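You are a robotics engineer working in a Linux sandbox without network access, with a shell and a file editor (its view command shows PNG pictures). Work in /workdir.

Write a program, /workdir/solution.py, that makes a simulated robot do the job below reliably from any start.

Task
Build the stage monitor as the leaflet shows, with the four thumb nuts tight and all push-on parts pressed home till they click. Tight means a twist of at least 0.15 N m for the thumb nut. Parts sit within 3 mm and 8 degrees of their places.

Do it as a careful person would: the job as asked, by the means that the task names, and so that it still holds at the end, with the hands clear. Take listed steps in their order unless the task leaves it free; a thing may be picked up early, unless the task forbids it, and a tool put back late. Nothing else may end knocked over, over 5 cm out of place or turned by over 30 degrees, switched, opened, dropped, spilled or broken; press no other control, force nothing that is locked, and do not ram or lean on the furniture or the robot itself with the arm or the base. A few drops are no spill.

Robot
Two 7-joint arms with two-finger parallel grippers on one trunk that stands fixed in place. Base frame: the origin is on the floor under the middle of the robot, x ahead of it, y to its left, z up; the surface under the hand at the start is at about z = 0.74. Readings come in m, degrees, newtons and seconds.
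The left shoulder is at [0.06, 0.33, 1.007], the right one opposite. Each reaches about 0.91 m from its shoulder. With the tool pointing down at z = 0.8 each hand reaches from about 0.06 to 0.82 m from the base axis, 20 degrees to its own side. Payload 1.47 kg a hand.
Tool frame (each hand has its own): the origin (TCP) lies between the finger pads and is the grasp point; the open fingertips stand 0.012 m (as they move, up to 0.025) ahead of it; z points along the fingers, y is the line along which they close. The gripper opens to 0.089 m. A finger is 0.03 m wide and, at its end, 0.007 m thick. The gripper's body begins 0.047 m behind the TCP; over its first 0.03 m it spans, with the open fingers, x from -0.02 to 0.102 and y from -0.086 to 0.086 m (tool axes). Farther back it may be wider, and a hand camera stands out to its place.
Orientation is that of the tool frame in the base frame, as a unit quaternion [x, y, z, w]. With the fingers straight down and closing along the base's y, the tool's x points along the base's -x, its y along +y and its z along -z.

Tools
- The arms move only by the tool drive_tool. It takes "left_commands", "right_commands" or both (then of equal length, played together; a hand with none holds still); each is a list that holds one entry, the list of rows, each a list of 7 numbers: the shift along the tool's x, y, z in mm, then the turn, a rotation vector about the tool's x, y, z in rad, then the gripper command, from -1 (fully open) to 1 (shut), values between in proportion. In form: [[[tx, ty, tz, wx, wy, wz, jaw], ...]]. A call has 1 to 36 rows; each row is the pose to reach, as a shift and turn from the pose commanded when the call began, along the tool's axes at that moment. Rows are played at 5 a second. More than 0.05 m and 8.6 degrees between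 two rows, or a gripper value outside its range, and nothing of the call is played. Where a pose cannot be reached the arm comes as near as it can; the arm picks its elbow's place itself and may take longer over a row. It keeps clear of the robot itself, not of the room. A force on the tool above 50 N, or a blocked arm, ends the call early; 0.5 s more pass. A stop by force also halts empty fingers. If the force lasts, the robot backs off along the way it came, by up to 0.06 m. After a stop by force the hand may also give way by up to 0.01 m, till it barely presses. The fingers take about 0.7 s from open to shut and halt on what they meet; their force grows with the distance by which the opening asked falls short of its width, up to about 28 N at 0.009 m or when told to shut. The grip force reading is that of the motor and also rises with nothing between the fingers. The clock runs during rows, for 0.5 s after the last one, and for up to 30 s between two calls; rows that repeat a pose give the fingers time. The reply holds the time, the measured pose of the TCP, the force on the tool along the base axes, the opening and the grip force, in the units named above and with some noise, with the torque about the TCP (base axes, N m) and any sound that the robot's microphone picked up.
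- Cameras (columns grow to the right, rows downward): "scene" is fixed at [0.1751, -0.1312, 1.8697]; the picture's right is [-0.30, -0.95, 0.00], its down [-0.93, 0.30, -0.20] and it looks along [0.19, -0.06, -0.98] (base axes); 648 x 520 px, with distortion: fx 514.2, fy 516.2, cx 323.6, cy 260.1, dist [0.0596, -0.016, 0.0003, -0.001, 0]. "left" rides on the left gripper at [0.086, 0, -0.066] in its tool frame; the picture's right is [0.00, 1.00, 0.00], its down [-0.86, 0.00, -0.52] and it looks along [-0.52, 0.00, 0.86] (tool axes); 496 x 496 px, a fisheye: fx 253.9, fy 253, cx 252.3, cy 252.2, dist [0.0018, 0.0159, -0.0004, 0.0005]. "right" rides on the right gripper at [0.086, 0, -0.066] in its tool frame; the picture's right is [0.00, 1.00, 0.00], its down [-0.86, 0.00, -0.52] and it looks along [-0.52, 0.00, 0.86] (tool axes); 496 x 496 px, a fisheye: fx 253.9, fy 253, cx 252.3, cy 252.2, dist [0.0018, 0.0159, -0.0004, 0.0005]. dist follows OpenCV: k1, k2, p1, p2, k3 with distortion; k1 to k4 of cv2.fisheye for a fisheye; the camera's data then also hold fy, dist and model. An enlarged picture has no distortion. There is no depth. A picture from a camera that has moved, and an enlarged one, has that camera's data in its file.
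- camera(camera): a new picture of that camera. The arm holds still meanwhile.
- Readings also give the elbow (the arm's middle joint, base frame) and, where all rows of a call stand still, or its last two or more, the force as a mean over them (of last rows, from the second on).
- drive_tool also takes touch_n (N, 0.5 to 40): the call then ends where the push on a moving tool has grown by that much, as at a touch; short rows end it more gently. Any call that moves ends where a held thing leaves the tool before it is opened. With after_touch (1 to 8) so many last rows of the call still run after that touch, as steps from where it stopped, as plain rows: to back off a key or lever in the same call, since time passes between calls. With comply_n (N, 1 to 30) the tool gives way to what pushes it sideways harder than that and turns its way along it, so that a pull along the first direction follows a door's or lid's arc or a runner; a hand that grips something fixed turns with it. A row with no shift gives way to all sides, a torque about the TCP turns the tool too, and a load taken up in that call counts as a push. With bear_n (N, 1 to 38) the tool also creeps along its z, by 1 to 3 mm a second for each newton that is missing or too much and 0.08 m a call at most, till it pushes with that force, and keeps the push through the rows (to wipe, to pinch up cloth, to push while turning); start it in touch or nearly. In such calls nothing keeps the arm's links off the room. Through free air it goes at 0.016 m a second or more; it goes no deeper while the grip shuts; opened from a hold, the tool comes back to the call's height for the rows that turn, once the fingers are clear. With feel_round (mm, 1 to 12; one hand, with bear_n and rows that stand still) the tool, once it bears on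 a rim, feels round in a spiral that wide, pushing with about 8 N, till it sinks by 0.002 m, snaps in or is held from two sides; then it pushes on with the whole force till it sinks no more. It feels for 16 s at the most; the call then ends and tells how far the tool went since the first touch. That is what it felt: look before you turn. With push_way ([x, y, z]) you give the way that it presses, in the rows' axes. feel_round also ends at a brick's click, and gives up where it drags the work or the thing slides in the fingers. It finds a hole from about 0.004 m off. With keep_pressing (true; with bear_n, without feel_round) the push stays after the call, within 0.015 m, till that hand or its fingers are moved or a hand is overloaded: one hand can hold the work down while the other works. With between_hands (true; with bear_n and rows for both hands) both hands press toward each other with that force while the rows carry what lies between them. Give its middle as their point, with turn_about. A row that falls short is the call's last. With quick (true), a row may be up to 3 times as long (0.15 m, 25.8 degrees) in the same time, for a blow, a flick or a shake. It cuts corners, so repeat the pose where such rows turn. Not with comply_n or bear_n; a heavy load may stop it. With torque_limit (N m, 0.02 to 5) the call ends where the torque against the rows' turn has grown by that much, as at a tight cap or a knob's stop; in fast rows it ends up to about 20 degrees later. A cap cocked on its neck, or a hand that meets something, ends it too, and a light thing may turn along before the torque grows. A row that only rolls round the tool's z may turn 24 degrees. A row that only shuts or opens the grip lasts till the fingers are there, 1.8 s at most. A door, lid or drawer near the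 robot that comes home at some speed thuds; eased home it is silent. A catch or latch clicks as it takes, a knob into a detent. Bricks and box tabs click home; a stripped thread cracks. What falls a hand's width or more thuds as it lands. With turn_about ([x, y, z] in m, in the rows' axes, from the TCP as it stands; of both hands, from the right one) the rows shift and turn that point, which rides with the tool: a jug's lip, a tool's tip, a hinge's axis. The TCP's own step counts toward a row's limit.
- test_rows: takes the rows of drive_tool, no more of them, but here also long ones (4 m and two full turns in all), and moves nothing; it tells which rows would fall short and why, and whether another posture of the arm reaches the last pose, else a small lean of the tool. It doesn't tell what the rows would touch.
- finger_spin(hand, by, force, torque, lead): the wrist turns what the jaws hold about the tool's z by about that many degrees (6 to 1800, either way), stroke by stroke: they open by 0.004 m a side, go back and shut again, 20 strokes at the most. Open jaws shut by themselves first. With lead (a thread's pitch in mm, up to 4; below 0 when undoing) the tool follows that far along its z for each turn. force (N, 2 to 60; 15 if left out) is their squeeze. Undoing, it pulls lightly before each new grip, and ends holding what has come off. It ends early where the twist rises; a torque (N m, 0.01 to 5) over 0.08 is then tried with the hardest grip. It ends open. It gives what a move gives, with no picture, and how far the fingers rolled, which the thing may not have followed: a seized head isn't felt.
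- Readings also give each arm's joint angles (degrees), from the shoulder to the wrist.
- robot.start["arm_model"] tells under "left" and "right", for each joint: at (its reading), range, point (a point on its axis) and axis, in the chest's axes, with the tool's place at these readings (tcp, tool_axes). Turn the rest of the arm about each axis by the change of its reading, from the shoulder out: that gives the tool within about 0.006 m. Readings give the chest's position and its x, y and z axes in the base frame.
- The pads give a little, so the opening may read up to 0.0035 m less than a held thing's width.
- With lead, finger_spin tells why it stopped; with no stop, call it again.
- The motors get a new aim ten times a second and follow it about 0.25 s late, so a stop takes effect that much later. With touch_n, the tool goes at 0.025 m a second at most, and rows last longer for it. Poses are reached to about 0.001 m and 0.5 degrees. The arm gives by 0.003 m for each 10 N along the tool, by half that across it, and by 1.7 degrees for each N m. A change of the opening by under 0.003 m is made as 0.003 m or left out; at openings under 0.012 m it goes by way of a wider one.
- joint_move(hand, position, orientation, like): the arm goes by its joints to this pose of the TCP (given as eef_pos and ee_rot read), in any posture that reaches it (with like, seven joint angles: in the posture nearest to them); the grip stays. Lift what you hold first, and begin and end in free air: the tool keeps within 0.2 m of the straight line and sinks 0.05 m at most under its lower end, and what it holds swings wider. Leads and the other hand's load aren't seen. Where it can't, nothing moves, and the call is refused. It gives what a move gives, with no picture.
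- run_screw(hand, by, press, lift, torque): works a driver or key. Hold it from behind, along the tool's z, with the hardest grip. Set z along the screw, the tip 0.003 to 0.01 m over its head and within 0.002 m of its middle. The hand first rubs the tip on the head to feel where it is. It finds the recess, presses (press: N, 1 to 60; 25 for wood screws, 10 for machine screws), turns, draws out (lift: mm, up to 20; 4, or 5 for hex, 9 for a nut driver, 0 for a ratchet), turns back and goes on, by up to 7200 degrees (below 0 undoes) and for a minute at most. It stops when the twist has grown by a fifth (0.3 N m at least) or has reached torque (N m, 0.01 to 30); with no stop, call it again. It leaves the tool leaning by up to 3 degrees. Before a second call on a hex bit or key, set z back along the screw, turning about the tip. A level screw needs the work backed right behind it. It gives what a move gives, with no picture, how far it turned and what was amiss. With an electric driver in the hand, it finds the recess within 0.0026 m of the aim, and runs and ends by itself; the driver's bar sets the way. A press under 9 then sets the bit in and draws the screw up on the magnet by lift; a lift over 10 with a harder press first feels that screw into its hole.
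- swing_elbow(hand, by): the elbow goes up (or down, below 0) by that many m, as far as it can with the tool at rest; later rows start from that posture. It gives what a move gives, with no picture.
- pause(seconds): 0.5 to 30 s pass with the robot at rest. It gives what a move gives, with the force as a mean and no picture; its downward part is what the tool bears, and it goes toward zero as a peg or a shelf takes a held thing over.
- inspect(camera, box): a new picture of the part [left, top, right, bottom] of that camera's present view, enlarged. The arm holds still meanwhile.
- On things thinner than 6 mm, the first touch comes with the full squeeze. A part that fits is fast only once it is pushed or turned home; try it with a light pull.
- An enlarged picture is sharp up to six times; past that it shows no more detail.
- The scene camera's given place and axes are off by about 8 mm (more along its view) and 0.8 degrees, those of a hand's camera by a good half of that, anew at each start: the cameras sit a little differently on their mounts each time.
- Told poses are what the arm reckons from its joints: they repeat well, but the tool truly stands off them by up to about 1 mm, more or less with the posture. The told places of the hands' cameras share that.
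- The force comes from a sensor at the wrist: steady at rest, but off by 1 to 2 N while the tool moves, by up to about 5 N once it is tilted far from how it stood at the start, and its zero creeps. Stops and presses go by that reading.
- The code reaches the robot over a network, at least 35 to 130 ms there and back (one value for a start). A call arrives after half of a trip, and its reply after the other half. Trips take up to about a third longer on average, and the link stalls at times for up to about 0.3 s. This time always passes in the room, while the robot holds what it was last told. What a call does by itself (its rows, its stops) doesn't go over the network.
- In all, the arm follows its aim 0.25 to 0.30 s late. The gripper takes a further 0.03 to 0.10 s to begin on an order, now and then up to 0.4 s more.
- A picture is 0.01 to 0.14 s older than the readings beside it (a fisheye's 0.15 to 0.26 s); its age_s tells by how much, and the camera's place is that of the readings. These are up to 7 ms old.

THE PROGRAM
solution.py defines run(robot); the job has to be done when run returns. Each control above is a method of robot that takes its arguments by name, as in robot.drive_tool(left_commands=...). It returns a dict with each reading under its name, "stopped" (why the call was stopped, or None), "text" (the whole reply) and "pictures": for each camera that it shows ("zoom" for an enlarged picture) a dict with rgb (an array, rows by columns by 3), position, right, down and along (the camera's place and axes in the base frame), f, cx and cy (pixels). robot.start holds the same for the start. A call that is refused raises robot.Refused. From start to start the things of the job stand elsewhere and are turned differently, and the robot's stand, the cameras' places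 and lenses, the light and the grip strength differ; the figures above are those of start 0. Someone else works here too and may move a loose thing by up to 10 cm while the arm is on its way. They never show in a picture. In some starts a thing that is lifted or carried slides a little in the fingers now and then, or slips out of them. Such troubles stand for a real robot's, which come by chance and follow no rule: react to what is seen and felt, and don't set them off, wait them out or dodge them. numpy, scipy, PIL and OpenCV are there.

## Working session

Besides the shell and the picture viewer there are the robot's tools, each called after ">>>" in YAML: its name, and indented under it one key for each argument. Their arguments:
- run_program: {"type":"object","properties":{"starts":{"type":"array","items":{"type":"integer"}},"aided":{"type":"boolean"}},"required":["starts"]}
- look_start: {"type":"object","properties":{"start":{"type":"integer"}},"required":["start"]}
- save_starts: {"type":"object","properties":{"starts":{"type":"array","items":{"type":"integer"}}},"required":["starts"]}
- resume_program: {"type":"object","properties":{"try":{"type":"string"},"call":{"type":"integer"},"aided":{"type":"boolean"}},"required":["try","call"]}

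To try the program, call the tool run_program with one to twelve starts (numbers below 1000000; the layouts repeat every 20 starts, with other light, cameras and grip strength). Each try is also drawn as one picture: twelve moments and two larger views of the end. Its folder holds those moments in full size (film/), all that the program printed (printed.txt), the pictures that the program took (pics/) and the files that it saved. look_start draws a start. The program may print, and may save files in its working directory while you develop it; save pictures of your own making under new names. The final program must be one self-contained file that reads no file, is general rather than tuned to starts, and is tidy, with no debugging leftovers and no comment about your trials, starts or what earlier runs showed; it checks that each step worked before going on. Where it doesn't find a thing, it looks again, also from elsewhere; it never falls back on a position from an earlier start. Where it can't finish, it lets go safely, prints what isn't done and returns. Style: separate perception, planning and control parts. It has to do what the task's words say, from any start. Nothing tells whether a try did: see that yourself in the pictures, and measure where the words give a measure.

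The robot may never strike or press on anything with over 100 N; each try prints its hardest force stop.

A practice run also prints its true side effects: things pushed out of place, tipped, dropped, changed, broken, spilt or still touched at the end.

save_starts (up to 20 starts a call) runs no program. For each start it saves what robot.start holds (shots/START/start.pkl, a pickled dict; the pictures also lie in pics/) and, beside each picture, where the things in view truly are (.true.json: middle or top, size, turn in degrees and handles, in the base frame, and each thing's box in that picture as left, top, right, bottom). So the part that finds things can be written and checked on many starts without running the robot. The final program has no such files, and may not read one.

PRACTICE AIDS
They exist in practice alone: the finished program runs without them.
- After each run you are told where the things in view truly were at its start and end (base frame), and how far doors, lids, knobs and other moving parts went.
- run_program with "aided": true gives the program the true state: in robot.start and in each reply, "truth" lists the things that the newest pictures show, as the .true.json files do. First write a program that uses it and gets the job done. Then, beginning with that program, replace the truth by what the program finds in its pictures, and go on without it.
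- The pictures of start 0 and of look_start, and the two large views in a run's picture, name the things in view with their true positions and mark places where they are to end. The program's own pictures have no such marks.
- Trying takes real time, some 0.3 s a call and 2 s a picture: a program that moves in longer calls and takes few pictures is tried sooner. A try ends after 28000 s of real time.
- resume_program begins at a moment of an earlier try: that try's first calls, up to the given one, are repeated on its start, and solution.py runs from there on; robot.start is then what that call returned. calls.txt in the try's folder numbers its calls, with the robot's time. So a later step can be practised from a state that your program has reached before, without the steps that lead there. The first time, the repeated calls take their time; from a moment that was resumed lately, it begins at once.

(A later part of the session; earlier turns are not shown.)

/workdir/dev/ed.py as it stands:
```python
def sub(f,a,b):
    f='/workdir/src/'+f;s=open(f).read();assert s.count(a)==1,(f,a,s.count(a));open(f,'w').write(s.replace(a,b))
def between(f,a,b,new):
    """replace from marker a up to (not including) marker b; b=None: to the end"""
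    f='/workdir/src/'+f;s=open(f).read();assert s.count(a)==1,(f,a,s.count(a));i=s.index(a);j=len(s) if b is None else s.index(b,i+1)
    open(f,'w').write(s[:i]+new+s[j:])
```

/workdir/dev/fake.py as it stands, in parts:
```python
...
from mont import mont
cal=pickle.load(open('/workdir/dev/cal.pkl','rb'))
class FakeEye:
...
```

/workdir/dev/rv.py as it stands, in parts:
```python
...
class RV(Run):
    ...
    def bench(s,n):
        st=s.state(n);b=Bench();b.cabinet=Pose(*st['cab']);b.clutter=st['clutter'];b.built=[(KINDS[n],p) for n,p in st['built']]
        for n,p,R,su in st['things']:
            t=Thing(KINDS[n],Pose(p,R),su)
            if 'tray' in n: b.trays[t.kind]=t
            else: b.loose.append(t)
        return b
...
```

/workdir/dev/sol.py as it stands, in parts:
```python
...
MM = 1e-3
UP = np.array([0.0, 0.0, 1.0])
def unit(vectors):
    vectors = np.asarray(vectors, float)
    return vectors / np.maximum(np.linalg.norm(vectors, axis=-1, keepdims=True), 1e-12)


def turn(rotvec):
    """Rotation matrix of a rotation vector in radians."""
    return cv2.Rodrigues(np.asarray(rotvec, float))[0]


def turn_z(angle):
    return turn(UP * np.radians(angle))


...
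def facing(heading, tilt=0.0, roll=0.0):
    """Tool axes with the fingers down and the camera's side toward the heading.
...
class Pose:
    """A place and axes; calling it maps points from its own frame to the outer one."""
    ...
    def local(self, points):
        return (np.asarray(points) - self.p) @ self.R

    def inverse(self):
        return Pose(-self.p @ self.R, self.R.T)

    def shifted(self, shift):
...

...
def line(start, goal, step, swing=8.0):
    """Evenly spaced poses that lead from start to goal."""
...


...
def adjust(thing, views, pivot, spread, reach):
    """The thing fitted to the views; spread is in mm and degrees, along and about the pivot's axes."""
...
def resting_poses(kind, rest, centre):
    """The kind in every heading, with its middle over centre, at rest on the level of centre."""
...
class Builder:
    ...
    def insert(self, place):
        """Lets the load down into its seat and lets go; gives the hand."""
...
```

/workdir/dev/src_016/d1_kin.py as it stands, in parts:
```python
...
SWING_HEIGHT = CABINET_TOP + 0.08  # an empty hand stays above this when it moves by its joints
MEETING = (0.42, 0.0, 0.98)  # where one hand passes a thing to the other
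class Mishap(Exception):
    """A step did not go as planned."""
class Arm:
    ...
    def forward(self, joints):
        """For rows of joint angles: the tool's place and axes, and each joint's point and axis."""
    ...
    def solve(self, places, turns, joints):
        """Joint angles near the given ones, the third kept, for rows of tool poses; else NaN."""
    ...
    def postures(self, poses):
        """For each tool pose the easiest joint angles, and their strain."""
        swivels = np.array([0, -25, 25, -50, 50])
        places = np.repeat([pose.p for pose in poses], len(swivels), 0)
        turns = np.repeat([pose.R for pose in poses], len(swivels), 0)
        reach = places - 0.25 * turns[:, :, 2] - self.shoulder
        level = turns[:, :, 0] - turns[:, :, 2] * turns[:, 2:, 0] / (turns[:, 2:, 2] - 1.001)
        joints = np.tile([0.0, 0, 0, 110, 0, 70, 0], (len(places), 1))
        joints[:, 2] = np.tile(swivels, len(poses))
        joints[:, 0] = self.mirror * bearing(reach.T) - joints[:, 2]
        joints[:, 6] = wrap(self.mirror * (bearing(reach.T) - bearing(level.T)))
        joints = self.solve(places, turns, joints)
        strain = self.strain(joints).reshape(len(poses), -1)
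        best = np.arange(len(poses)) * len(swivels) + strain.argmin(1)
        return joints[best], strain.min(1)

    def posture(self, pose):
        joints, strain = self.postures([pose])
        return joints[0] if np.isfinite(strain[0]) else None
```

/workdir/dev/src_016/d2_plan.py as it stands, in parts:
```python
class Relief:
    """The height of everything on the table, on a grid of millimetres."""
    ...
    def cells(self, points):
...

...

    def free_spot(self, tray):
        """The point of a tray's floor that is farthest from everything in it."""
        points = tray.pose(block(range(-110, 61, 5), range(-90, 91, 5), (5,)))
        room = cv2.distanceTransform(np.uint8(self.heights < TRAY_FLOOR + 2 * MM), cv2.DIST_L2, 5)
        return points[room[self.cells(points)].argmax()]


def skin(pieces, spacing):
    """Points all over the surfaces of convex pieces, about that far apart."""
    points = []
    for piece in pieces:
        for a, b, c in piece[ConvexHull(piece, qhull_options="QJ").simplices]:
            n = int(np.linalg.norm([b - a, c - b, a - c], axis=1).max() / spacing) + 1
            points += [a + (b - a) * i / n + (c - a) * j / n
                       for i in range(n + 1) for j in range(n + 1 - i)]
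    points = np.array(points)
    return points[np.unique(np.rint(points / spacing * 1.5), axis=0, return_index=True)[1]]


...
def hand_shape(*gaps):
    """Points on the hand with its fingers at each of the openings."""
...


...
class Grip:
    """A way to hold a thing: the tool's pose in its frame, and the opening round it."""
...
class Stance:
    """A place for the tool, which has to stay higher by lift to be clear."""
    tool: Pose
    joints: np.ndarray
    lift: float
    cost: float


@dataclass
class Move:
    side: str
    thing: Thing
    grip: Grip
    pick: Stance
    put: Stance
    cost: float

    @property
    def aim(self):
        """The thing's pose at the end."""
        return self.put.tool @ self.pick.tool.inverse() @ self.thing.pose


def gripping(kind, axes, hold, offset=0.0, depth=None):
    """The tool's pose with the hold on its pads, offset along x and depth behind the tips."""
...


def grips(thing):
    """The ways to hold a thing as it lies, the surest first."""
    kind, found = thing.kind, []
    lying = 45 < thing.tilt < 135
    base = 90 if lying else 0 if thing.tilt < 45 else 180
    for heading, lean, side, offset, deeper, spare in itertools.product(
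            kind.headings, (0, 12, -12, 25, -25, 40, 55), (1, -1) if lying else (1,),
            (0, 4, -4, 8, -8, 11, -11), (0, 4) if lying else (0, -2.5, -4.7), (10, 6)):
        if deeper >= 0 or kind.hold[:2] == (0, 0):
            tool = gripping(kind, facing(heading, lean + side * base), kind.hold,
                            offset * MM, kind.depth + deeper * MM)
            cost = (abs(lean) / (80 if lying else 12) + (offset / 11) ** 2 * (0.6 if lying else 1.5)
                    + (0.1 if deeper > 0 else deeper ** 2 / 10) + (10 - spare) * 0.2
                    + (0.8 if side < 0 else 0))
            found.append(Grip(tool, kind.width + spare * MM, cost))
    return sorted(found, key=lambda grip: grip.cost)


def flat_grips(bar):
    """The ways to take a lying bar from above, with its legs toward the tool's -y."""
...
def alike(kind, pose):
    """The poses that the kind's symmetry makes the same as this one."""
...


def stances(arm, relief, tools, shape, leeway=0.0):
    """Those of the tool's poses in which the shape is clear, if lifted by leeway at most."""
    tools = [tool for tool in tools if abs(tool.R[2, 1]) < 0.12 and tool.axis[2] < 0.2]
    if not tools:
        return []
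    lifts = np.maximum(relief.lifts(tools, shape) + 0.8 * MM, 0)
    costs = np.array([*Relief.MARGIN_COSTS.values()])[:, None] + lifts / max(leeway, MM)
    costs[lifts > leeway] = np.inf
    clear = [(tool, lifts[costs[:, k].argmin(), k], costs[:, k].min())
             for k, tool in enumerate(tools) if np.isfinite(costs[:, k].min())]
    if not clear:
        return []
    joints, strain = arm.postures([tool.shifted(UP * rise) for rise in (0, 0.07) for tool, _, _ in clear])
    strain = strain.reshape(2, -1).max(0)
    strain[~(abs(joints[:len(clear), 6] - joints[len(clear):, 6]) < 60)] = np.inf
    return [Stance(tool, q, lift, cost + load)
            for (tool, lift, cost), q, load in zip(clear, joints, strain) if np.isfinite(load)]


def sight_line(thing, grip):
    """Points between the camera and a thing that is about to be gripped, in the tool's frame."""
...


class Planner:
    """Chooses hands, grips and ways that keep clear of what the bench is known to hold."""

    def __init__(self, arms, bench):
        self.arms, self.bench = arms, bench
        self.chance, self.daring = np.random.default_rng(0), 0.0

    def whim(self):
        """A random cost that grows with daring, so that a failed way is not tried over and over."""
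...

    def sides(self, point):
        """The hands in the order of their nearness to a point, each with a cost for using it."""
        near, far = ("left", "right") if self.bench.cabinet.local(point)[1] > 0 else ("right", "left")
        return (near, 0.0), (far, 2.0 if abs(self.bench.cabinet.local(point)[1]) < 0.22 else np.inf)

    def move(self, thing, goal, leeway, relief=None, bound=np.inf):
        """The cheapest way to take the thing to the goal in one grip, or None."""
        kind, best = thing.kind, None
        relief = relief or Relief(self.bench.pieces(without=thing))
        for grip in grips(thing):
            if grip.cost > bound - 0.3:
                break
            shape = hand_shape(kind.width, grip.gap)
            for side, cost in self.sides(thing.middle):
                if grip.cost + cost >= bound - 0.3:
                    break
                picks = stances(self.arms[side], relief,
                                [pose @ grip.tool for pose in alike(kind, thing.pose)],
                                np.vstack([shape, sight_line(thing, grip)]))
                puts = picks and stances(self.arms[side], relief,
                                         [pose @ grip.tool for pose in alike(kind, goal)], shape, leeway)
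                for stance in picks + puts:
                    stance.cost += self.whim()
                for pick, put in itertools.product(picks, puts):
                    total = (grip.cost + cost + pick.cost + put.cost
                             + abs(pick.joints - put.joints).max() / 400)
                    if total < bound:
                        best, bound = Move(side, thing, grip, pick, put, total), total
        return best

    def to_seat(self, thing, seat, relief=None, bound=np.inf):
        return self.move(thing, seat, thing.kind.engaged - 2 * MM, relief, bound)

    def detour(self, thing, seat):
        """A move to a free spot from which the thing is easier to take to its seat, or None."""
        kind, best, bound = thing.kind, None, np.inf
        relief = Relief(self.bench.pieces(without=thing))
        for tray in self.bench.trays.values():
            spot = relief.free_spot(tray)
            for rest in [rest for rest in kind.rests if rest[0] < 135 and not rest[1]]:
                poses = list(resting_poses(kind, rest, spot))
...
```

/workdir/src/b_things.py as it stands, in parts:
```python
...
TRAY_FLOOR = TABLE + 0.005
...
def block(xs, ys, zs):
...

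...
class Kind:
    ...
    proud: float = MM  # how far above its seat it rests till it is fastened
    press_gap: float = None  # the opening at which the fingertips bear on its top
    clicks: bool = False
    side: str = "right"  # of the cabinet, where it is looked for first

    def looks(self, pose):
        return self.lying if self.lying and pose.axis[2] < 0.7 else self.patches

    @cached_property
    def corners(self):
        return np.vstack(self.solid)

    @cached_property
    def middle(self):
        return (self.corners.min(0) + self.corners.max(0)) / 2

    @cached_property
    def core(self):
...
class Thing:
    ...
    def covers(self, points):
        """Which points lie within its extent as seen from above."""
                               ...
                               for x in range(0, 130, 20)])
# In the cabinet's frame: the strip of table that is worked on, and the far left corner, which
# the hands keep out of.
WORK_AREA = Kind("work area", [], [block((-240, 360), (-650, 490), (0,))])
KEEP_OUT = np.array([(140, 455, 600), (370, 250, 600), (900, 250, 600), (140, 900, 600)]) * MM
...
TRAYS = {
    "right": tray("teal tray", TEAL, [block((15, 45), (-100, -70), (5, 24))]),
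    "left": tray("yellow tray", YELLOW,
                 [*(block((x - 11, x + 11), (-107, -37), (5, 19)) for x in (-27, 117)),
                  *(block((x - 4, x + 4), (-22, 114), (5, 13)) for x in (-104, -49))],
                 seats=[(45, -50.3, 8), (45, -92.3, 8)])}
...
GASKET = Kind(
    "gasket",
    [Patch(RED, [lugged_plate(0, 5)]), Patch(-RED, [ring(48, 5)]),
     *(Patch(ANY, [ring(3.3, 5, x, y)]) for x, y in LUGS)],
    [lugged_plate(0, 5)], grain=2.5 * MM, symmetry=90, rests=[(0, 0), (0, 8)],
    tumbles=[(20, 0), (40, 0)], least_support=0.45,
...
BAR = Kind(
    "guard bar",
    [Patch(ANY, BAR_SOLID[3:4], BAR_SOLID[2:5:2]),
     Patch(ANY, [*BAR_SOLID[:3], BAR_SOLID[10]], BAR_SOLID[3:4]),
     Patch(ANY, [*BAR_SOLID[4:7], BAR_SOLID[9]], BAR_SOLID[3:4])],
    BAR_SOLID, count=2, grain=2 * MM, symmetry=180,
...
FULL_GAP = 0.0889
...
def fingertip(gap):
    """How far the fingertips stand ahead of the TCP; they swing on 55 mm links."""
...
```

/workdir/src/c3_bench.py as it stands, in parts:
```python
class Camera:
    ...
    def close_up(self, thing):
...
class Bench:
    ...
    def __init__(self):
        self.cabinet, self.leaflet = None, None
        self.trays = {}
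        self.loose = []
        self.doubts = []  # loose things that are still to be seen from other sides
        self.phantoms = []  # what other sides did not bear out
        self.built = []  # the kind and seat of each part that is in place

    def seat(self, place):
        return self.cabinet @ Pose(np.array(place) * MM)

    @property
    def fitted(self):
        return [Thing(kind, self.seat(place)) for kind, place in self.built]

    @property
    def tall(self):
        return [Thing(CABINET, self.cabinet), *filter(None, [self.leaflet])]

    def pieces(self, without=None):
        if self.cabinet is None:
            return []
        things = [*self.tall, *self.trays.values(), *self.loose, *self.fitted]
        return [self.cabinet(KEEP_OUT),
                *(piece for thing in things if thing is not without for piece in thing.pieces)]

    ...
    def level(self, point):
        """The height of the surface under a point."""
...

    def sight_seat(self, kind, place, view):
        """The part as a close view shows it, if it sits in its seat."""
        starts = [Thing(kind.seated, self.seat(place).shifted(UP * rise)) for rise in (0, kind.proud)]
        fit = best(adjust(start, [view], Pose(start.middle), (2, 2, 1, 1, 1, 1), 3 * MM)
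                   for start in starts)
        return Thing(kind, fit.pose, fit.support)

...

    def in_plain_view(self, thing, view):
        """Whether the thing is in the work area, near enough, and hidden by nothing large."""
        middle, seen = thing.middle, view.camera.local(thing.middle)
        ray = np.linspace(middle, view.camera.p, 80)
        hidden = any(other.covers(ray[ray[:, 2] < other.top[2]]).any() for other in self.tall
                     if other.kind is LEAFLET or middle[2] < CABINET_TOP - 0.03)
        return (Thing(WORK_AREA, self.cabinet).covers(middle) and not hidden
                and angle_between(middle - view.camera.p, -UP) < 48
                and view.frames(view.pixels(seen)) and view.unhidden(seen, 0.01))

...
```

```bash
cd /workdir/runs; sed -n '/==== thumb nut (-45, 17/,/==== thumb nut (45, 107/p' 016_start4/log.txt | cut -c1-220; sed -n '/==== guard bar (0, 39/,/==== guard bar (0, 85/p' 016_start4/log.txt | cut -c1-220; grep -h -o "\['[^]]*\]" 01[56]*/log.txt | sed 's/[0-9.]\+/N/g' | sort | uniq -c | sort -rn | head -20 | cut -c1-250
```

```text
# ==== thumb nut (-45, 17, 8.5) call 202
# PICK r [426 -557 751] t0 c0.4(g0.0 p0.0 u0.3) gap31 h-60/30 t0/0 lift0.0
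203 266 l joint p [299.5, 175.9, 1049.9] h180 t0 F [0, 0, 0] gap 32.3   
204 267 r drive p [300.0, -684.8, 1050.1] h-180 t0 F [0, 0, -1] gap 31.5   
205 270 r joint p [425.8, -556.4, 944.8] h-60 t0 F [0, 0, -1] gap 31.5   
206 271 r pause p [425.7, -556.4, 945.0] h-60 t0 F [1, 0, -1] gap 31.5 {'seconds': 0.5}  
# sight thumb nut [208] s0.96 [-0.3 -0.2 0.1] [-0.0 -0.0 -0.2] at [425.5 -556.7 750.9] t0
209 274 r drive p [426.1, -556.9, 793.1] h-60 t0 F [1, 0, -1] gap 31.5   
210 275 r pause p [426.2, -557.0, 793.3] h-60 t0 F [1, 0, -1] gap 31.5 {'seconds': 0.5}  
# sight thumb nut [208, 212] s0.90 [-0.0 0.0 -0.1] [-0.1 -0.0 -0.3] at [425.5 -556.7 750.9] t0
213 277 r drive p [425.5, -556.2, 773.6] h-60 t0 F [1, 0, -1] gap 31.5 {'touch_n': 5}  
#    feel 5 short 0.1 side [0.0 0.5] 
214 279 r drive p [425.5, -556.3, 773.7] h-60 t0 F [1, 0, -1] gap 20.4   
215 283 r drive p [393.1, -237.7, 893.6] h30 t0 F [1, 0, -1] gap 20.4   
216 284 r pause p [393.2, -237.8, 893.7] h30 t0 F [1, 0, -1] gap 20.4 {'seconds': 0.5}  
# sight_cabinet cabinet [217] s0.60 [-0.6 0.3 -0.3] [0.0 0.0 0.0] at [438.8 -253.7 798.2] t0
# sight_load thumb nut [218] s0.94 [-0.7 -0.0 -0.1] [-0.0 -0.4 -0.0] at [392.8 -237.9 871.0] t0
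219 285 r drive p [393.7, -237.3, 887.5] h31 t1 F [1, 0, -1] gap 20.4   
220 286 r drive p [393.6, -237.1, 884.4] h31 t1 F [1, 0, -1] gap 20.4 {'touch_n': 4} TOUCH 
#    feel 4 short 9.2 side [-0.3 -0.4] T
221 293 r drive p [393.6, -237.3, 880.7] h30 t0 F [1, 0, 0] gap 19.9 {'bear_n': 8, 'feel_round': 3.0, 'push_way': [-0.011568928535391631, -0.003164971122635638, 0.9999280688381219]} stopped in row 3 (right hand): it sank
#    round short [-0.30215817 -0.55621601  3.97354426]
#    IN thumb nut 0 4.0
222 294 r drive p [393.5, -237.3, 880.7] h30 t0 F [1, 0, -1] gap 31.3   
223 356 r finge p [394.0, -237.7, 877.4] h170 t1 F [1, 1, -1] gap 31.3 {'by': 1800, 'force': 15, 'torque': 0.22, 'lead': 0.8}  ['fingers rolled: 1120.0', 'strokes: 7']
224 434 r finge p [393.6, -237.8, 874.6] h-126 t1 F [1, 1, -2] gap 31.3 {'by': 1800, 'force': 15, 'torque': 0.22, 'lead': 0.8} the twist at the wrist rose to the torque asked for ['fingers rolled: 1057.0', 'strokes: 8', 
225 436 r drive p [393.6, -238.2, 945.3] h-126 t1 F [1, 0, -2] gap 31.3   
226 437 r pause p [393.5, -238.2, 945.1] h-126 t1 F [1, 0, -2] gap 31.3 {'seconds': 0.5}  
# inspect thumb nut [228] s0.97 [0.2 -0.3 0.2] [0.0 0.0 0.1] at [393.9 -237.1 854.3] t0
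# ==== thumb nut (45, 107, 8.5) call 228
# ==== guard bar (0, 39, -11) call 364
# PICK l [479 -8 771] t0 c0.8(g0.2 p0.0 u0.5) gap20 h-180/-180 t0/0 lift0.0
365 1043 r joint p [300.3, -685.8, 1049.9] h180 t0 F [1, 0, -2] gap 46.4   
366 1045 l drive p [299.7, 175.7, 1049.6] h180 t0 F [0, 0, 0] gap 20.4   
367 1046 l joint p [445.1, -8.4, 944.8] h180 t0 F [0, 0, -1] gap 20.4   
368 1048 r pause p [300.5, -685.4, 1050.1] h-180 t0 F [1, 0, -2] gap 46.4 {'seconds': 0.5}  
# sight guard bar [370] s0.82 [0.8 0.5 -0.2] [-0.0 0.1 -0.0] at [479.8 -7.9 770.7] t0
371 1050 l drive p [445.8, -8.0, 831.1] h-180 t0 F [0, 0, 0] gap 20.4   
372 1051 r pause p [300.4, -685.5, 1050.1] h-180 t0 F [1, 0, -2] gap 46.4 {'seconds': 0.5}  
# sight guard bar [370, 374] s0.79 [0.0 0.2 0.2] [0.0 -0.1 0.0] at [479.8 -7.7 770.9] t0
375 1054 l drive p [445.7, -7.7, 806.1] h-180 t0 F [0, 0, 0] gap 20.4 {'touch_n': 5}  
#    feel 5 short -0.6 side [-0.1 -0.1] 
376 1055 l drive p [445.7, -7.7, 806.2] h-180 t0 F [0, 0, 0] gap 9.2   
377 1059 l drive p [404.2, -216.7, 904.2] h-180 t0 F [0, 0, 0] gap 9.2   
378 1060 r pause p [300.5, -685.4, 1050.1] h-180 t0 F [1, 0, -1] gap 46.4 {'seconds': 0.5}  
# sight_cabinet cabinet [379] s0.33 [0.7 -0.2 0.0] [0.0 0.0 0.0] at [439.6 -255.4 798.5] t0
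# sight_load guard bar [380] s0.82 [0.6 0.3 -0.0] [-0.2 -0.6 -0.2] at [437.7 -216.0 868.7] t0
381 1061 l drive p [406.7, -217.3, 901.4] h-179 t1 F [0, 0, -1] gap 9.2   
382 1063 l drive p [406.2, -217.0, 888.8] h-180 t0 F [0, 0, 0] gap 9.2 {'touch_n': 4} TOUCH 
#    feel 4 short 2.9 side [0.3 0.1] T
#    IN guard bar 0 1.4
383 1065 l drive p [406.3, -217.0, 888.8] h-180 t0 F [0, 0, 0] gap 19.9   
384 1066 l drive p [406.3, -217.2, 918.7] h-180 t0 F [0, 0, 0] gap 19.9   
385 1067 l drive p [406.3, -217.2, 918.6] h-180 t0 F [0, 0, 0] gap 0.0   
386 1069 l drive p [439.3, -215.9, 915.4] h166 t0 F [0, 0, 0] gap 0.0   
387 1072 l drive p [439.9, -217.0, 901.1] h165 t0 F [0, 0, 0] gap 0.0 {'touch_n': 4} TOUCH 
#    feel 4 short 5.8 side [0.6 -0.6] T
388 1076 l drive p [440.5, -218.2, 900.8] h165 t0 F [0, 0, 2] gap 0.0 {'touch_n': 20} TOUCH 
#    feel 20 short 19.5 side [1.2 -1.8] T
389 1081 l drive p [440.2, -218.4, 900.5] h165 t1 F [-3, 2, 23] gap 0.0 {'touch_n': 32}  
#    feel 32 short 19.2 side [0.9 -2.0] 
390 1086 l drive p [440.1, -217.5, 899.5] h165 t1 F [-8, 11, 46] gap 0.0 {'touch_n': 40}  ['heard: snap']
#    feel 40 short 18.2 side [0.8 -1.1] 
391 1087 l drive p [440.1, -217.7, 899.6] h165 t0 F [-3, 3, 38] gap 0.0   
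392 1089 l drive p [440.6, -217.9, 899.8] h165 t0 F [-1, 1, 1] gap 0.0 {'touch_n': 4} TOUCH 
#    feel 4 short 4.5 side [1.3 -1.5] T
# press guard bar clicks 1 high 0.5
393 1090 l drive p [440.3, -217.8, 943.7] h165 t0 F [0, 0, -1] gap 0.0   
394 1092 r pause p [300.4, -685.5, 1050.3] h-180 t0 F [1, 0, -2] gap 46.4 {'seconds': 0.5}  
# inspect guard bar [396] s0.87 [1.0 -0.1 0.0] [-0.2 -0.0 0.2] at [440.3 -216.6 852.1] t0
# ==== guard bar (0, 85, -11) call 396
     66 ['fingers rolled: N', 'strokes: N']
     38 ['fingers rolled: N', 'strokes: N', 'stopped: the twist at the wrist rose to the torque asked for']
     32 ['guard bar N [N -N N]
     28 ['heard: snap']
     22 ['the right tool went since the first touch: [-N, -N, -N]
     20 ['fuse N [N N N]
     17 ['hardest press of base, trunk or arm so far: N N']
     14 ['guard bar']
     10 ['woofer', 'gasket', 'guard bar']
     10 ['[N -N N]
      9 ['guard bar N [N N N]
      9 ['fingers rolled: N', 'strokes: N', 'stopped: the jaws are shut, and hold nothing']
      9 ['bumper']
      8 ['the right tool went since the first touch: [N, -N, -N]
      8 ['the left tool went since the first touch: [-N, N, -N]
      6 ['tweeter N [N -N N]
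      5 ['the right tool went since the first touch: [-N, N, -N]
      5 ['the left forearm leant on something, up to N N']
      4 ['the left forearm leant on something, up to N N', 'hardest press of base, trunk or arm so far: N N']
      4 ['fuse']
```

```bash
cd /workdir; cat > /tmp/e.py <<'EOF'
import sys;sys.path.insert(0,'/workdir/dev')
from ed import *
f='b_things.py'
sub(f,'''    @cached_property
    def seated(self):''','''    @property
    def play(self):
        """The most that it stands above its seat once it has gone in."""
        return max(self.leeway, self.proud) + 2.5 * MM

    @cached_property
    def seated(self):''')
sub(f,'''# In the cabinet's frame: the strip of table that is worked on, and the far left corner, which
# the hands keep out of.''','''# Round the cabinet's first place: the strip of table that is worked on, and the far left corner,
# which the hands keep out of.''')

f='c3_bench.py'
sub(f,'''        self.cabinet, self.leaflet = None, None
''','''        self.cabinet, self.leaflet, self.area = None, None, None
''')
sub(f,'return [self.cabinet(KEEP_OUT),','return [self.area.pose(KEEP_OUT),')
sub(f,'return (Thing(WORK_AREA, self.cabinet).covers(middle) and not hidden','return (self.area.covers(middle) and not hidden')
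between(f,'    def sight_seat(','    def in_plain_view(','''    def shows_seated(self, camera, kind, place):
        """Whether a close view shows the part straight in its seat, if not yet home."""
        seat = self.seat(place)
        view = camera.close_up(Thing(kind, seat))
        starts = [Thing(kind.seated, seat.shifted(UP * rise))
                  for rise in np.arange(0, kind.play + 5 * MM, 2.5 * MM)]
        fits = [adjust(start, [view], Pose(start.middle), (1, 1, 1.5, 1, 1, 1), 3 * MM) for start in starts]

        def offset(thing):
            return seat.local(thing.middle) - kind.middle

        fit = max(fits, key=lambda thing: thing.support - np.hypot(*offset(thing)[:2]) / 0.02)
        return (fit.support > kind.least_support and fit.tilt < 6
                and np.hypot(*offset(fit)[:2]) < 3.5 * MM and offset(fit)[2] < kind.play + MM)

''')

f='d1_kin.py'
f='d2_plan.py'
between(f,'    def free_spot(','def skin(','''    def room(self, level):
        """For each cell, how far it is from anything that stands higher than the level."""
        return cv2.distanceTransform(np.uint8(self.heights < level + 2 * MM), cv2.DIST_L2, 5) * MM

    def free_spot(self, tray):
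        """The point of a tray's floor that is farthest from everything in it."""
        points = tray.pose(block(range(-110, 61, 5), range(-90, 91, 5), (5,)))
        return points[self.room(TRAY_FLOOR)[self.cells(points)].argmax()]


''')
sub(f,'''    """A place for the tool, which has to stay higher by lift to be clear."""
    tool: Pose''','''    """A place for the tool of one side, which has to stay higher by lift to be clear."""
    side: str
    tool: Pose''')
sub(f,'''class Move:
    side: str
''','''class Move:
    """A way for one hand to take a thing from one place to another."""
''')
between(f,'        if deeper >= 0 or kind.hold','    return sorted(found','''        tool = gripping(kind, facing(heading, lean + side * base), kind.hold,
                        offset * MM, kind.depth + deeper * MM)
        cost = (abs(lean) / (80 if lying else 12) + (offset / 11) ** 2 * (0.6 if lying else 1.5)
                + (0.1 if deeper > 0 else deeper ** 2 / (5 if kind is GASKET else 10))
                + (10 - spare) * 0.2 + (0.8 if side < 0 else 0))
        found.append(Grip(tool, kind.width + spare * MM, cost))
''')
sub(f,'''def stances(arm, relief, tools, shape, leeway=0.0):
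    """Those of the tool's poses in which the shape is clear, if lifted by leeway at most."""
    tools = [tool for tool in tools if abs(tool.R[2, 1]) < 0.12 and tool.axis[2] < 0.2]''','''def stances(arm, relief, tools, shape, leeway=0.0, slant=0.12):
    """Those of the tool's poses in which the shape is clear, if lifted by leeway at most.

    slant is the sine of the steepest closing line that is allowed.
    """
    tools = [tool for tool in tools if abs(tool.R[2, 1]) < slant and tool.axis[2] < 0.2]''')
sub(f,'return [Stance(tool, q, lift, cost + load)','return [Stance(arm.side, tool, q, lift, cost + load)')
between(f,'    def sides(self, point):',None,'''    def sides(self, point):
        """The hands in the order of their nearness to a point, each with a cost for using it."""
        across = self.bench.cabinet.local(point)[1]
        near, far = ("left", "right") if across > 0 else ("right", "left")
        return {near: 0.0, far: 2.0} if abs(across) < 0.22 else {near: 0.0}

    def move(self, thing, goal, leeway, relief, bound):
        """The cheapest way, at less cost than bound, to take the thing to the goal in one grip."""
        kind, found = thing.kind, None
        for grip in grips(thing):
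            for side, cost in self.sides(thing.middle).items():
                if grip.cost + cost > bound - 0.3:
                    break
                arm, shape = self.arms[side], hand_shape(kind.width, grip.gap)
                picks = stances(arm, relief, [pose @ grip.tool for pose in alike(kind, thing.pose)],
                                np.vstack([shape, sight_line(thing, grip)]),
                                slant=0.6 if kind.symmetry else 0.12)
                puts = picks and stances(arm, relief, [pose @ grip.tool for pose in alike(kind, goal)],
                                         shape, leeway)
                for stance in picks + puts:
                    stance.cost += self.whim()
                for pick, put in itertools.product(picks, puts):
                    total = (grip.cost + cost + pick.cost + put.cost
                             + abs(pick.joints - put.joints).max() / 400)
                    if total < bound:
                        found, bound = Move(thing, grip, pick, put, total), total
        return found

    def to_seat(self, things, seat):
        """The best way to take one of the things straight to the seat, or None."""
        found, bound = None, 8 + 3 * self.daring
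        for thing in things:
            relief = Relief(self.bench.pieces(without=thing))
            if move := self.move(thing, seat, thing.kind.leeway, relief, bound):
                found, bound = move, move.cost
        return found

    def detour(self, thing, seat):
        """A move to a free spot from which the thing is easier to take to its seat, or None.

        A thing that is upside down may need two of these.
        """
        kind, found, bound = thing.kind, None, np.inf
        relief = Relief(self.bench.pieces(without=thing))
        rests = [(tilt, lift) for tilt, lift in (*kind.rests, *kind.tumbles)
                 if not lift and (tilt == 0 or 65 < tilt < 100)]
        for tray in sorted(self.bench.trays.values(), key=lambda tray: TRAYS[kind.side] is not tray.kind):
            spot = relief.free_spot(tray)
            for rest in rests:
                poses = list(resting_poses(kind, rest, spot))
                for pose in poses[::len(poses) // 8 or 1]:
                    first = self.move(thing, pose, 3 * MM, relief, min(bound, 12))
                    second = first and self.move(Thing(kind, pose), seat, kind.leeway, relief,
                                                 min(bound - first.cost, 6))
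                    if second:
                        found, bound = first, first.cost + second.cost
                    elif thing.tilt > 135:
                        found = found or first
            if found:
                break
        return found

    def free_stance(self, side, tool):
        joints, strain = self.arms[side].postures([tool])
        return Stance(side, tool, joints[0], 0, strain[0])

    def relay(self, bar, seat):
        """Two moves for a lying bar: one hand holds it up, the other takes it to its seat."""
        relief = Relief(self.bench.pieces(without=bar))
        giver = next(iter(self.sides(bar.middle)))
        taker, heading = ("right", 0) if giver == "left" else ("left", 180)
        offer = self.free_stance(giver, Pose(MEETING, facing(heading, roll=-45)))
        for grip in sorted(flat_grips(bar), key=lambda grip: grip.cost + self.whim()):
            picks = stances(self.arms[giver], relief, [bar.pose @ grip.tool],
                            hand_shape(BAR.width, grip.gap))
            if not picks:
                continue
            offered = Thing(BAR, offer.tool @ grip.tool.inverse())
            hold = (-BAR.hold[0] * np.sign(grip.tool.p[0]), 0, BAR.hold[2])
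            other = Grip(gripping(BAR, facing(180 if grip.tool.R[0, 0] > 0 else 0), hold), 0.02, 0)
            take = self.free_stance(taker, offered.pose @ other.tool)
            puts = stances(self.arms[taker], relief, [pose @ other.tool for pose in alike(BAR, seat)],
                           hand_shape(BAR.width, other.gap), BAR.leeway)
            if puts and np.isfinite(offer.cost + take.cost):
                put = min(puts, key=lambda put: put.cost + abs(put.joints - take.joints).max() / 400)
                return Move(bar, grip, picks[0], offer, 0), Move(offered, other, take, put, 0)
        return None

    def drag(self, thing):
        """A stance with the fingertips on a hemmed-in thing, and a shift that frees it; or None."""
        relief = Relief(self.bench.pieces(without=thing))
        body = thing.pose(skin(thing.kind.solid, 0.004))
        room, shares = relief.room(self.bench.level(thing.middle)), np.linspace(0.2, 1, 5)

        def cost(shift):
            way = body + shares[:, None, None] * shift
            blocked = (relief.heights[relief.cells(way)] > way[..., 2] + 2 * MM).mean()
            rolling = np.linalg.norm(np.cross(unit(shift), thing.pose.axis))
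            return (100 * blocked + rolling + np.linalg.norm(shift) / 0.05 + self.whim()
                    - min(room[relief.cells(way[-1])].min(), 0.025) / 0.005)

        shifts = [turn_z(heading) @ (length, 0, 0)
                  for heading in range(0, 360, 15) for length in (0.02, 0.035, 0.05)]
        shifts = [shift for shift in shifts if self.bench.area.covers(thing.middle + 2 * shift)]
        arm, shape = self.arms[next(iter(self.sides(thing.middle)))], hand_shape(0)
        for shift in sorted(shifts, key=cost)[:8]:
            for offset in sorted(itertools.product((0, 6, -6, 11, -11), (0, 4, -4)), key=np.linalg.norm):
                tools = [Pose(thing.top, facing(heading)) @ Pose((*np.multiply(offset, MM), -fingertip(0)))
                         for heading in range(0, 360, 15)]
                for stance in sorted(stances(arm, relief, tools, shape), key=lambda stance: stance.cost):
                    way = [stance.tool.shifted(share * shift - UP * MM) for share in shares]
                    if relief.lifts(way, shape)[0].max() < 0:
                        return stance, shift
        return None

    def pressing(self, kind, place, side):
        """The best stance with the fingertips on a part that is home, if need be of the other side."""
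        seat, relief = self.bench.seat(place), Relief(self.bench.pieces())
        top = seat(UP * kind.corners[:, 2].max()) + UP * fingertip(kind.press_gap)
        tools = [Pose(top, facing(seat.heading + heading)) for heading in range(0, 360, 15)]
        shape = hand_shape(kind.press_gap) - (0, 0, MM)
        found = [stance for arm in self.arms.values() for stance in stances(arm, relief, tools, shape)]
        if not found:
            raise Mishap("the fingers cannot get onto it")
        return min(found, key=lambda stance: stance.cost + 1.5 * (stance.side != side) + self.whim())

    def route(self, side, start, joints, goal, goal_joints, shape):
        """Poses that carry the shape from start to goal, low but clear of everything between.

        The way bows toward the shoulder as far as the arm's reach needs.
        """
        arm = self.arms[side]
        count = 3 * int(max(np.linalg.norm(goal.p - start.p) / 0.03,
                            np.linalg.norm(goal_joints - joints) / 6) + 2) + 1
        postures = np.linspace(joints, goal_joints, count)
        turns = arm.forward(postures)[1]
        turns[[0, -1]] = start.R, goal.R
        relief = Relief([piece for piece in self.bench.pieces() if piece[:, 2].max() < 1.1])
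        bulge = np.outer(np.sin(np.linspace(0, np.pi, count)), unit((arm.shoulder - goal.p) * (1, 1, 0)))

        def bowed(bow):
            places = np.linspace(start.p, goal.p, count) + bow * bulge
            lifts = relief.lifts(list(map(Pose, places, turns)), shape)[-1] + 0.012
            places[:, 2] = arch_over(places[:, 2] + np.maximum(lifts, 0))
            return places[::3]

        def shortfalls(places):
            return np.isinf(arm.strain(arm.solve(places, turns[::3], postures[::3]))).sum()

        places = bowed(0)
        if shortfalls(places):
            places = min(map(bowed, np.arange(0, 0.17, 0.04)), key=shortfalls)
        corners = [start, *map(Pose, places, turns[::3]), goal]
        return [pose for a, b in zip(corners, corners[1:]) for pose in line(a, b, 0.04)]

    def gate(self, side, pose, gap):
        """A reachable pose like this one, high enough to swing to, and its joint angles."""
        arm = self.arms[side]
        pose = pose.shifted(UP * max(SWING_HEIGHT - pose(hand_shape(gap))[:, 2].min(), 0))
        inward = unit((arm.shoulder - pose.p) * (1, 1, 0))
        found = arm.easiest([pose.shifted(inward * distance) for distance in np.arange(0, 0.2, 0.025)])
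        if found is None:
            raise Mishap(f"the {side} hand cannot get there")
        return found

    def parking(self, side):
        """A pose that leaves the cabinet and the far tray to the other hand, and its joint angles."""
        middle = self.bench.cabinet.p[1] if self.bench.cabinet else -0.2
        return self.gate(side, Pose((0.3, middle - 0.43 * self.arms[side].mirror, 1.05), facing(180)), 0)

    def vantage(self, side, target, heading, height):
        """A pose that looks down on the target, leaning as far as need be, and its joints; or None."""
        arm, R = self.arms[side], facing(heading)
        axis = np.cross(unit((target - arm.shoulder) * (1, 1, 0)), UP)
        leans = [turn(axis * np.radians(lean)) for lean in range(0, 41, 8)]
        poses = [Pose(target + lean @ (UP * (height - target[2]) / lean[2, 2] - 0.02 * R[:, 0]), lean @ R)
                 for lean in leans]
        lifts = Relief(self.bench.pieces()).lifts(poses, hand_shape(0, FULL_GAP))[-1]
        return arm.easiest([pose for pose, lift in zip(poses, lifts) if lift < -0.03])
''')
sub(f,'''class Planner:''','''def arch_over(heights):
    """The lowest heights that are nowhere under the given ones and have no dip."""
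    count = len(heights)
    corners = ConvexHull(np.r_[np.c_[np.arange(count), heights], [[0, 0], [count - 1, 0]]]).vertices
    corners = np.sort(corners[corners < count])
    return np.interp(np.arange(count), corners, heights[corners])


class Planner:''')
between('d1_kin.py','    def posture(self, pose):',None,'''    def easiest(self, poses):
        """The first of the poses, or a much easier later one, with its joint angles; or None."""
        if not poses:
            return None
        joints, strain = self.postures(poses)
        choice = np.argmin(strain + np.arange(len(poses)))
        return (poses[choice], joints[choice]) if np.isfinite(strain[choice]) else None


''')
sub('d1_kin.py','''        best = np.arange(len(poses)) * len(swivels) + strain.argmin(1)
        return joints[best], strain.min(1)''','''        return joints[np.arange(len(poses)) * len(swivels) + strain.argmin(1)], strain.min(1)''')
EOF
python /tmp/e.py; echo "

" >> /dev/null; tail -c 200 src/d2_plan.py | od -c | tail -3; printf '\n\n' >> src/d2_plan.py; grep -h -B1 -A1 "out of reach" runs/01*/log.txt | head -8 | cut -c1-400; cat dev/t_plan.py
```

```text
0000260   i   f   t   s   )       i   f       l   i   f   t       <    
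0000300   -   0   .   0   3   ]   )  \n
0000310
126 161 r drive p [663.9, -718.0, 784.0] h-92 t5 F [-1, 0, 0] gap 41.1   
127 164 r drive p [649.2, -651.4, 830.3] h-55 t15 F [0, -1, 0] gap 41.1   ['right hand out of reach, approached as far as the arm can: row 10 (row 10: the arm is stretched; short by 0.008 m and 5.0 degrees)']
# REFUSED drive_tool row 1 steps farther than a row can; nothing moved
--
155 195 r drive p [663.0, -718.1, 784.3] h-92 t5 F [0, 0, 0] gap 41.1   
156 197 r drive p [650.8, -660.1, 827.3] h-61 t13 F [0, 0, 0] gap 0.0  stopped in row 10 (right hand): the held thing left the tool; the commanded pose is now the measured one ['right hand out of reach, approached as far as the arm can: row 9 (row 9: the arm is stretched; short by 0.008 m and 5.0 degrees)']
# >> port tube: the right hand stopped in row 10 (right hand): the held thing left the tool; the commanded pose is now the measured one
from sol import *
import pickle,sys,time
np.set_printoptions(suppress=True,precision=2,linewidth=170)
KINDS={k.name:k for k in [*LEAFLET_ORDER,*TRAYS.values()]}
B=pickle.load(open('benches.pkl','rb'))
def load(k):
    p,R,things=B[k];b=Bench();b.cabinet=Pose(p,R)
    for n,p,R,s in things:
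        t=Thing(KINDS[n],Pose(p,R),s)
        if 'tray' in n: b.trays[t.kind]=t
        else: b.loose.append(t)
    st=pickle.load(open('/workdir/shots/%d/start.pkl'%k,'rb'))
    return b,Planner({s:Arm(st,s) for s in('left','right')},b)
def desc(m):
    g=m.grip
    return '%s c%.1f(g%.1f p%.1f u%.1f) gap%.0f h%.0f/%.0f t%.0f/%.0f lift%.1f'%(m.side[0],m.cost,g.cost,m.pick.cost,m.put.cost,g.gap*1e3,m.pick.tool.heading,m.put.tool.heading,angle_between(m.pick.tool.axis,-UP),angle_between(m.put.tool.axis,-UP),m.put.lift*1e3)
def one(k):
    b,P=load(k);out=[];T0=time.time()
    for kind in LEAFLET_ORDER:
        for seat in kind.seats:
            goal=b.cabinet@Pose(np.array(seat)*MM)
            ts=[t for t in b.of_kind(kind) if not(kind is BAR and t.tilt>30)]
            if not ts: continue
            t0=time.time();best=None
            for t in ts:
                m=P.to_seat(t,goal,bound=best.cost if best else 8)
                best=m or best
            tag=''
            if not best:
                best=P.detour(ts[0],goal);tag='DETOUR '
            t=best.thing if best else ts[0]
            dt=time.time()-t0
            b.loose.remove(t);f=Thing(kind,goal);b.fitted.append(f)
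            pr=''
            if kind.press_gap is not None:
                s=P.pressing(best.side if best else 'right',f);pr='press %.1f'%s.cost if s else 'NOPRESS'
            if not best or best.cost>2.2 or dt>4 or tag or 'NO' in pr or V: out.append('  %s tilt%.0f %s%s %.1fs %s'%(kind.name,t.tilt,tag,desc(best) if best else 'NONE',dt,pr))
    print(k,'%.0fs\n'%(time.time()-T0)+'\n'.join(out),flush=True)
V=len(sys.argv)==2
if __name__=='__main__':
    import multiprocessing as mp
    cv2.setNumThreads(1)
    mp.Pool(2).map(one,list(map(int,sys.argv[1:])) or range(20),1)
```

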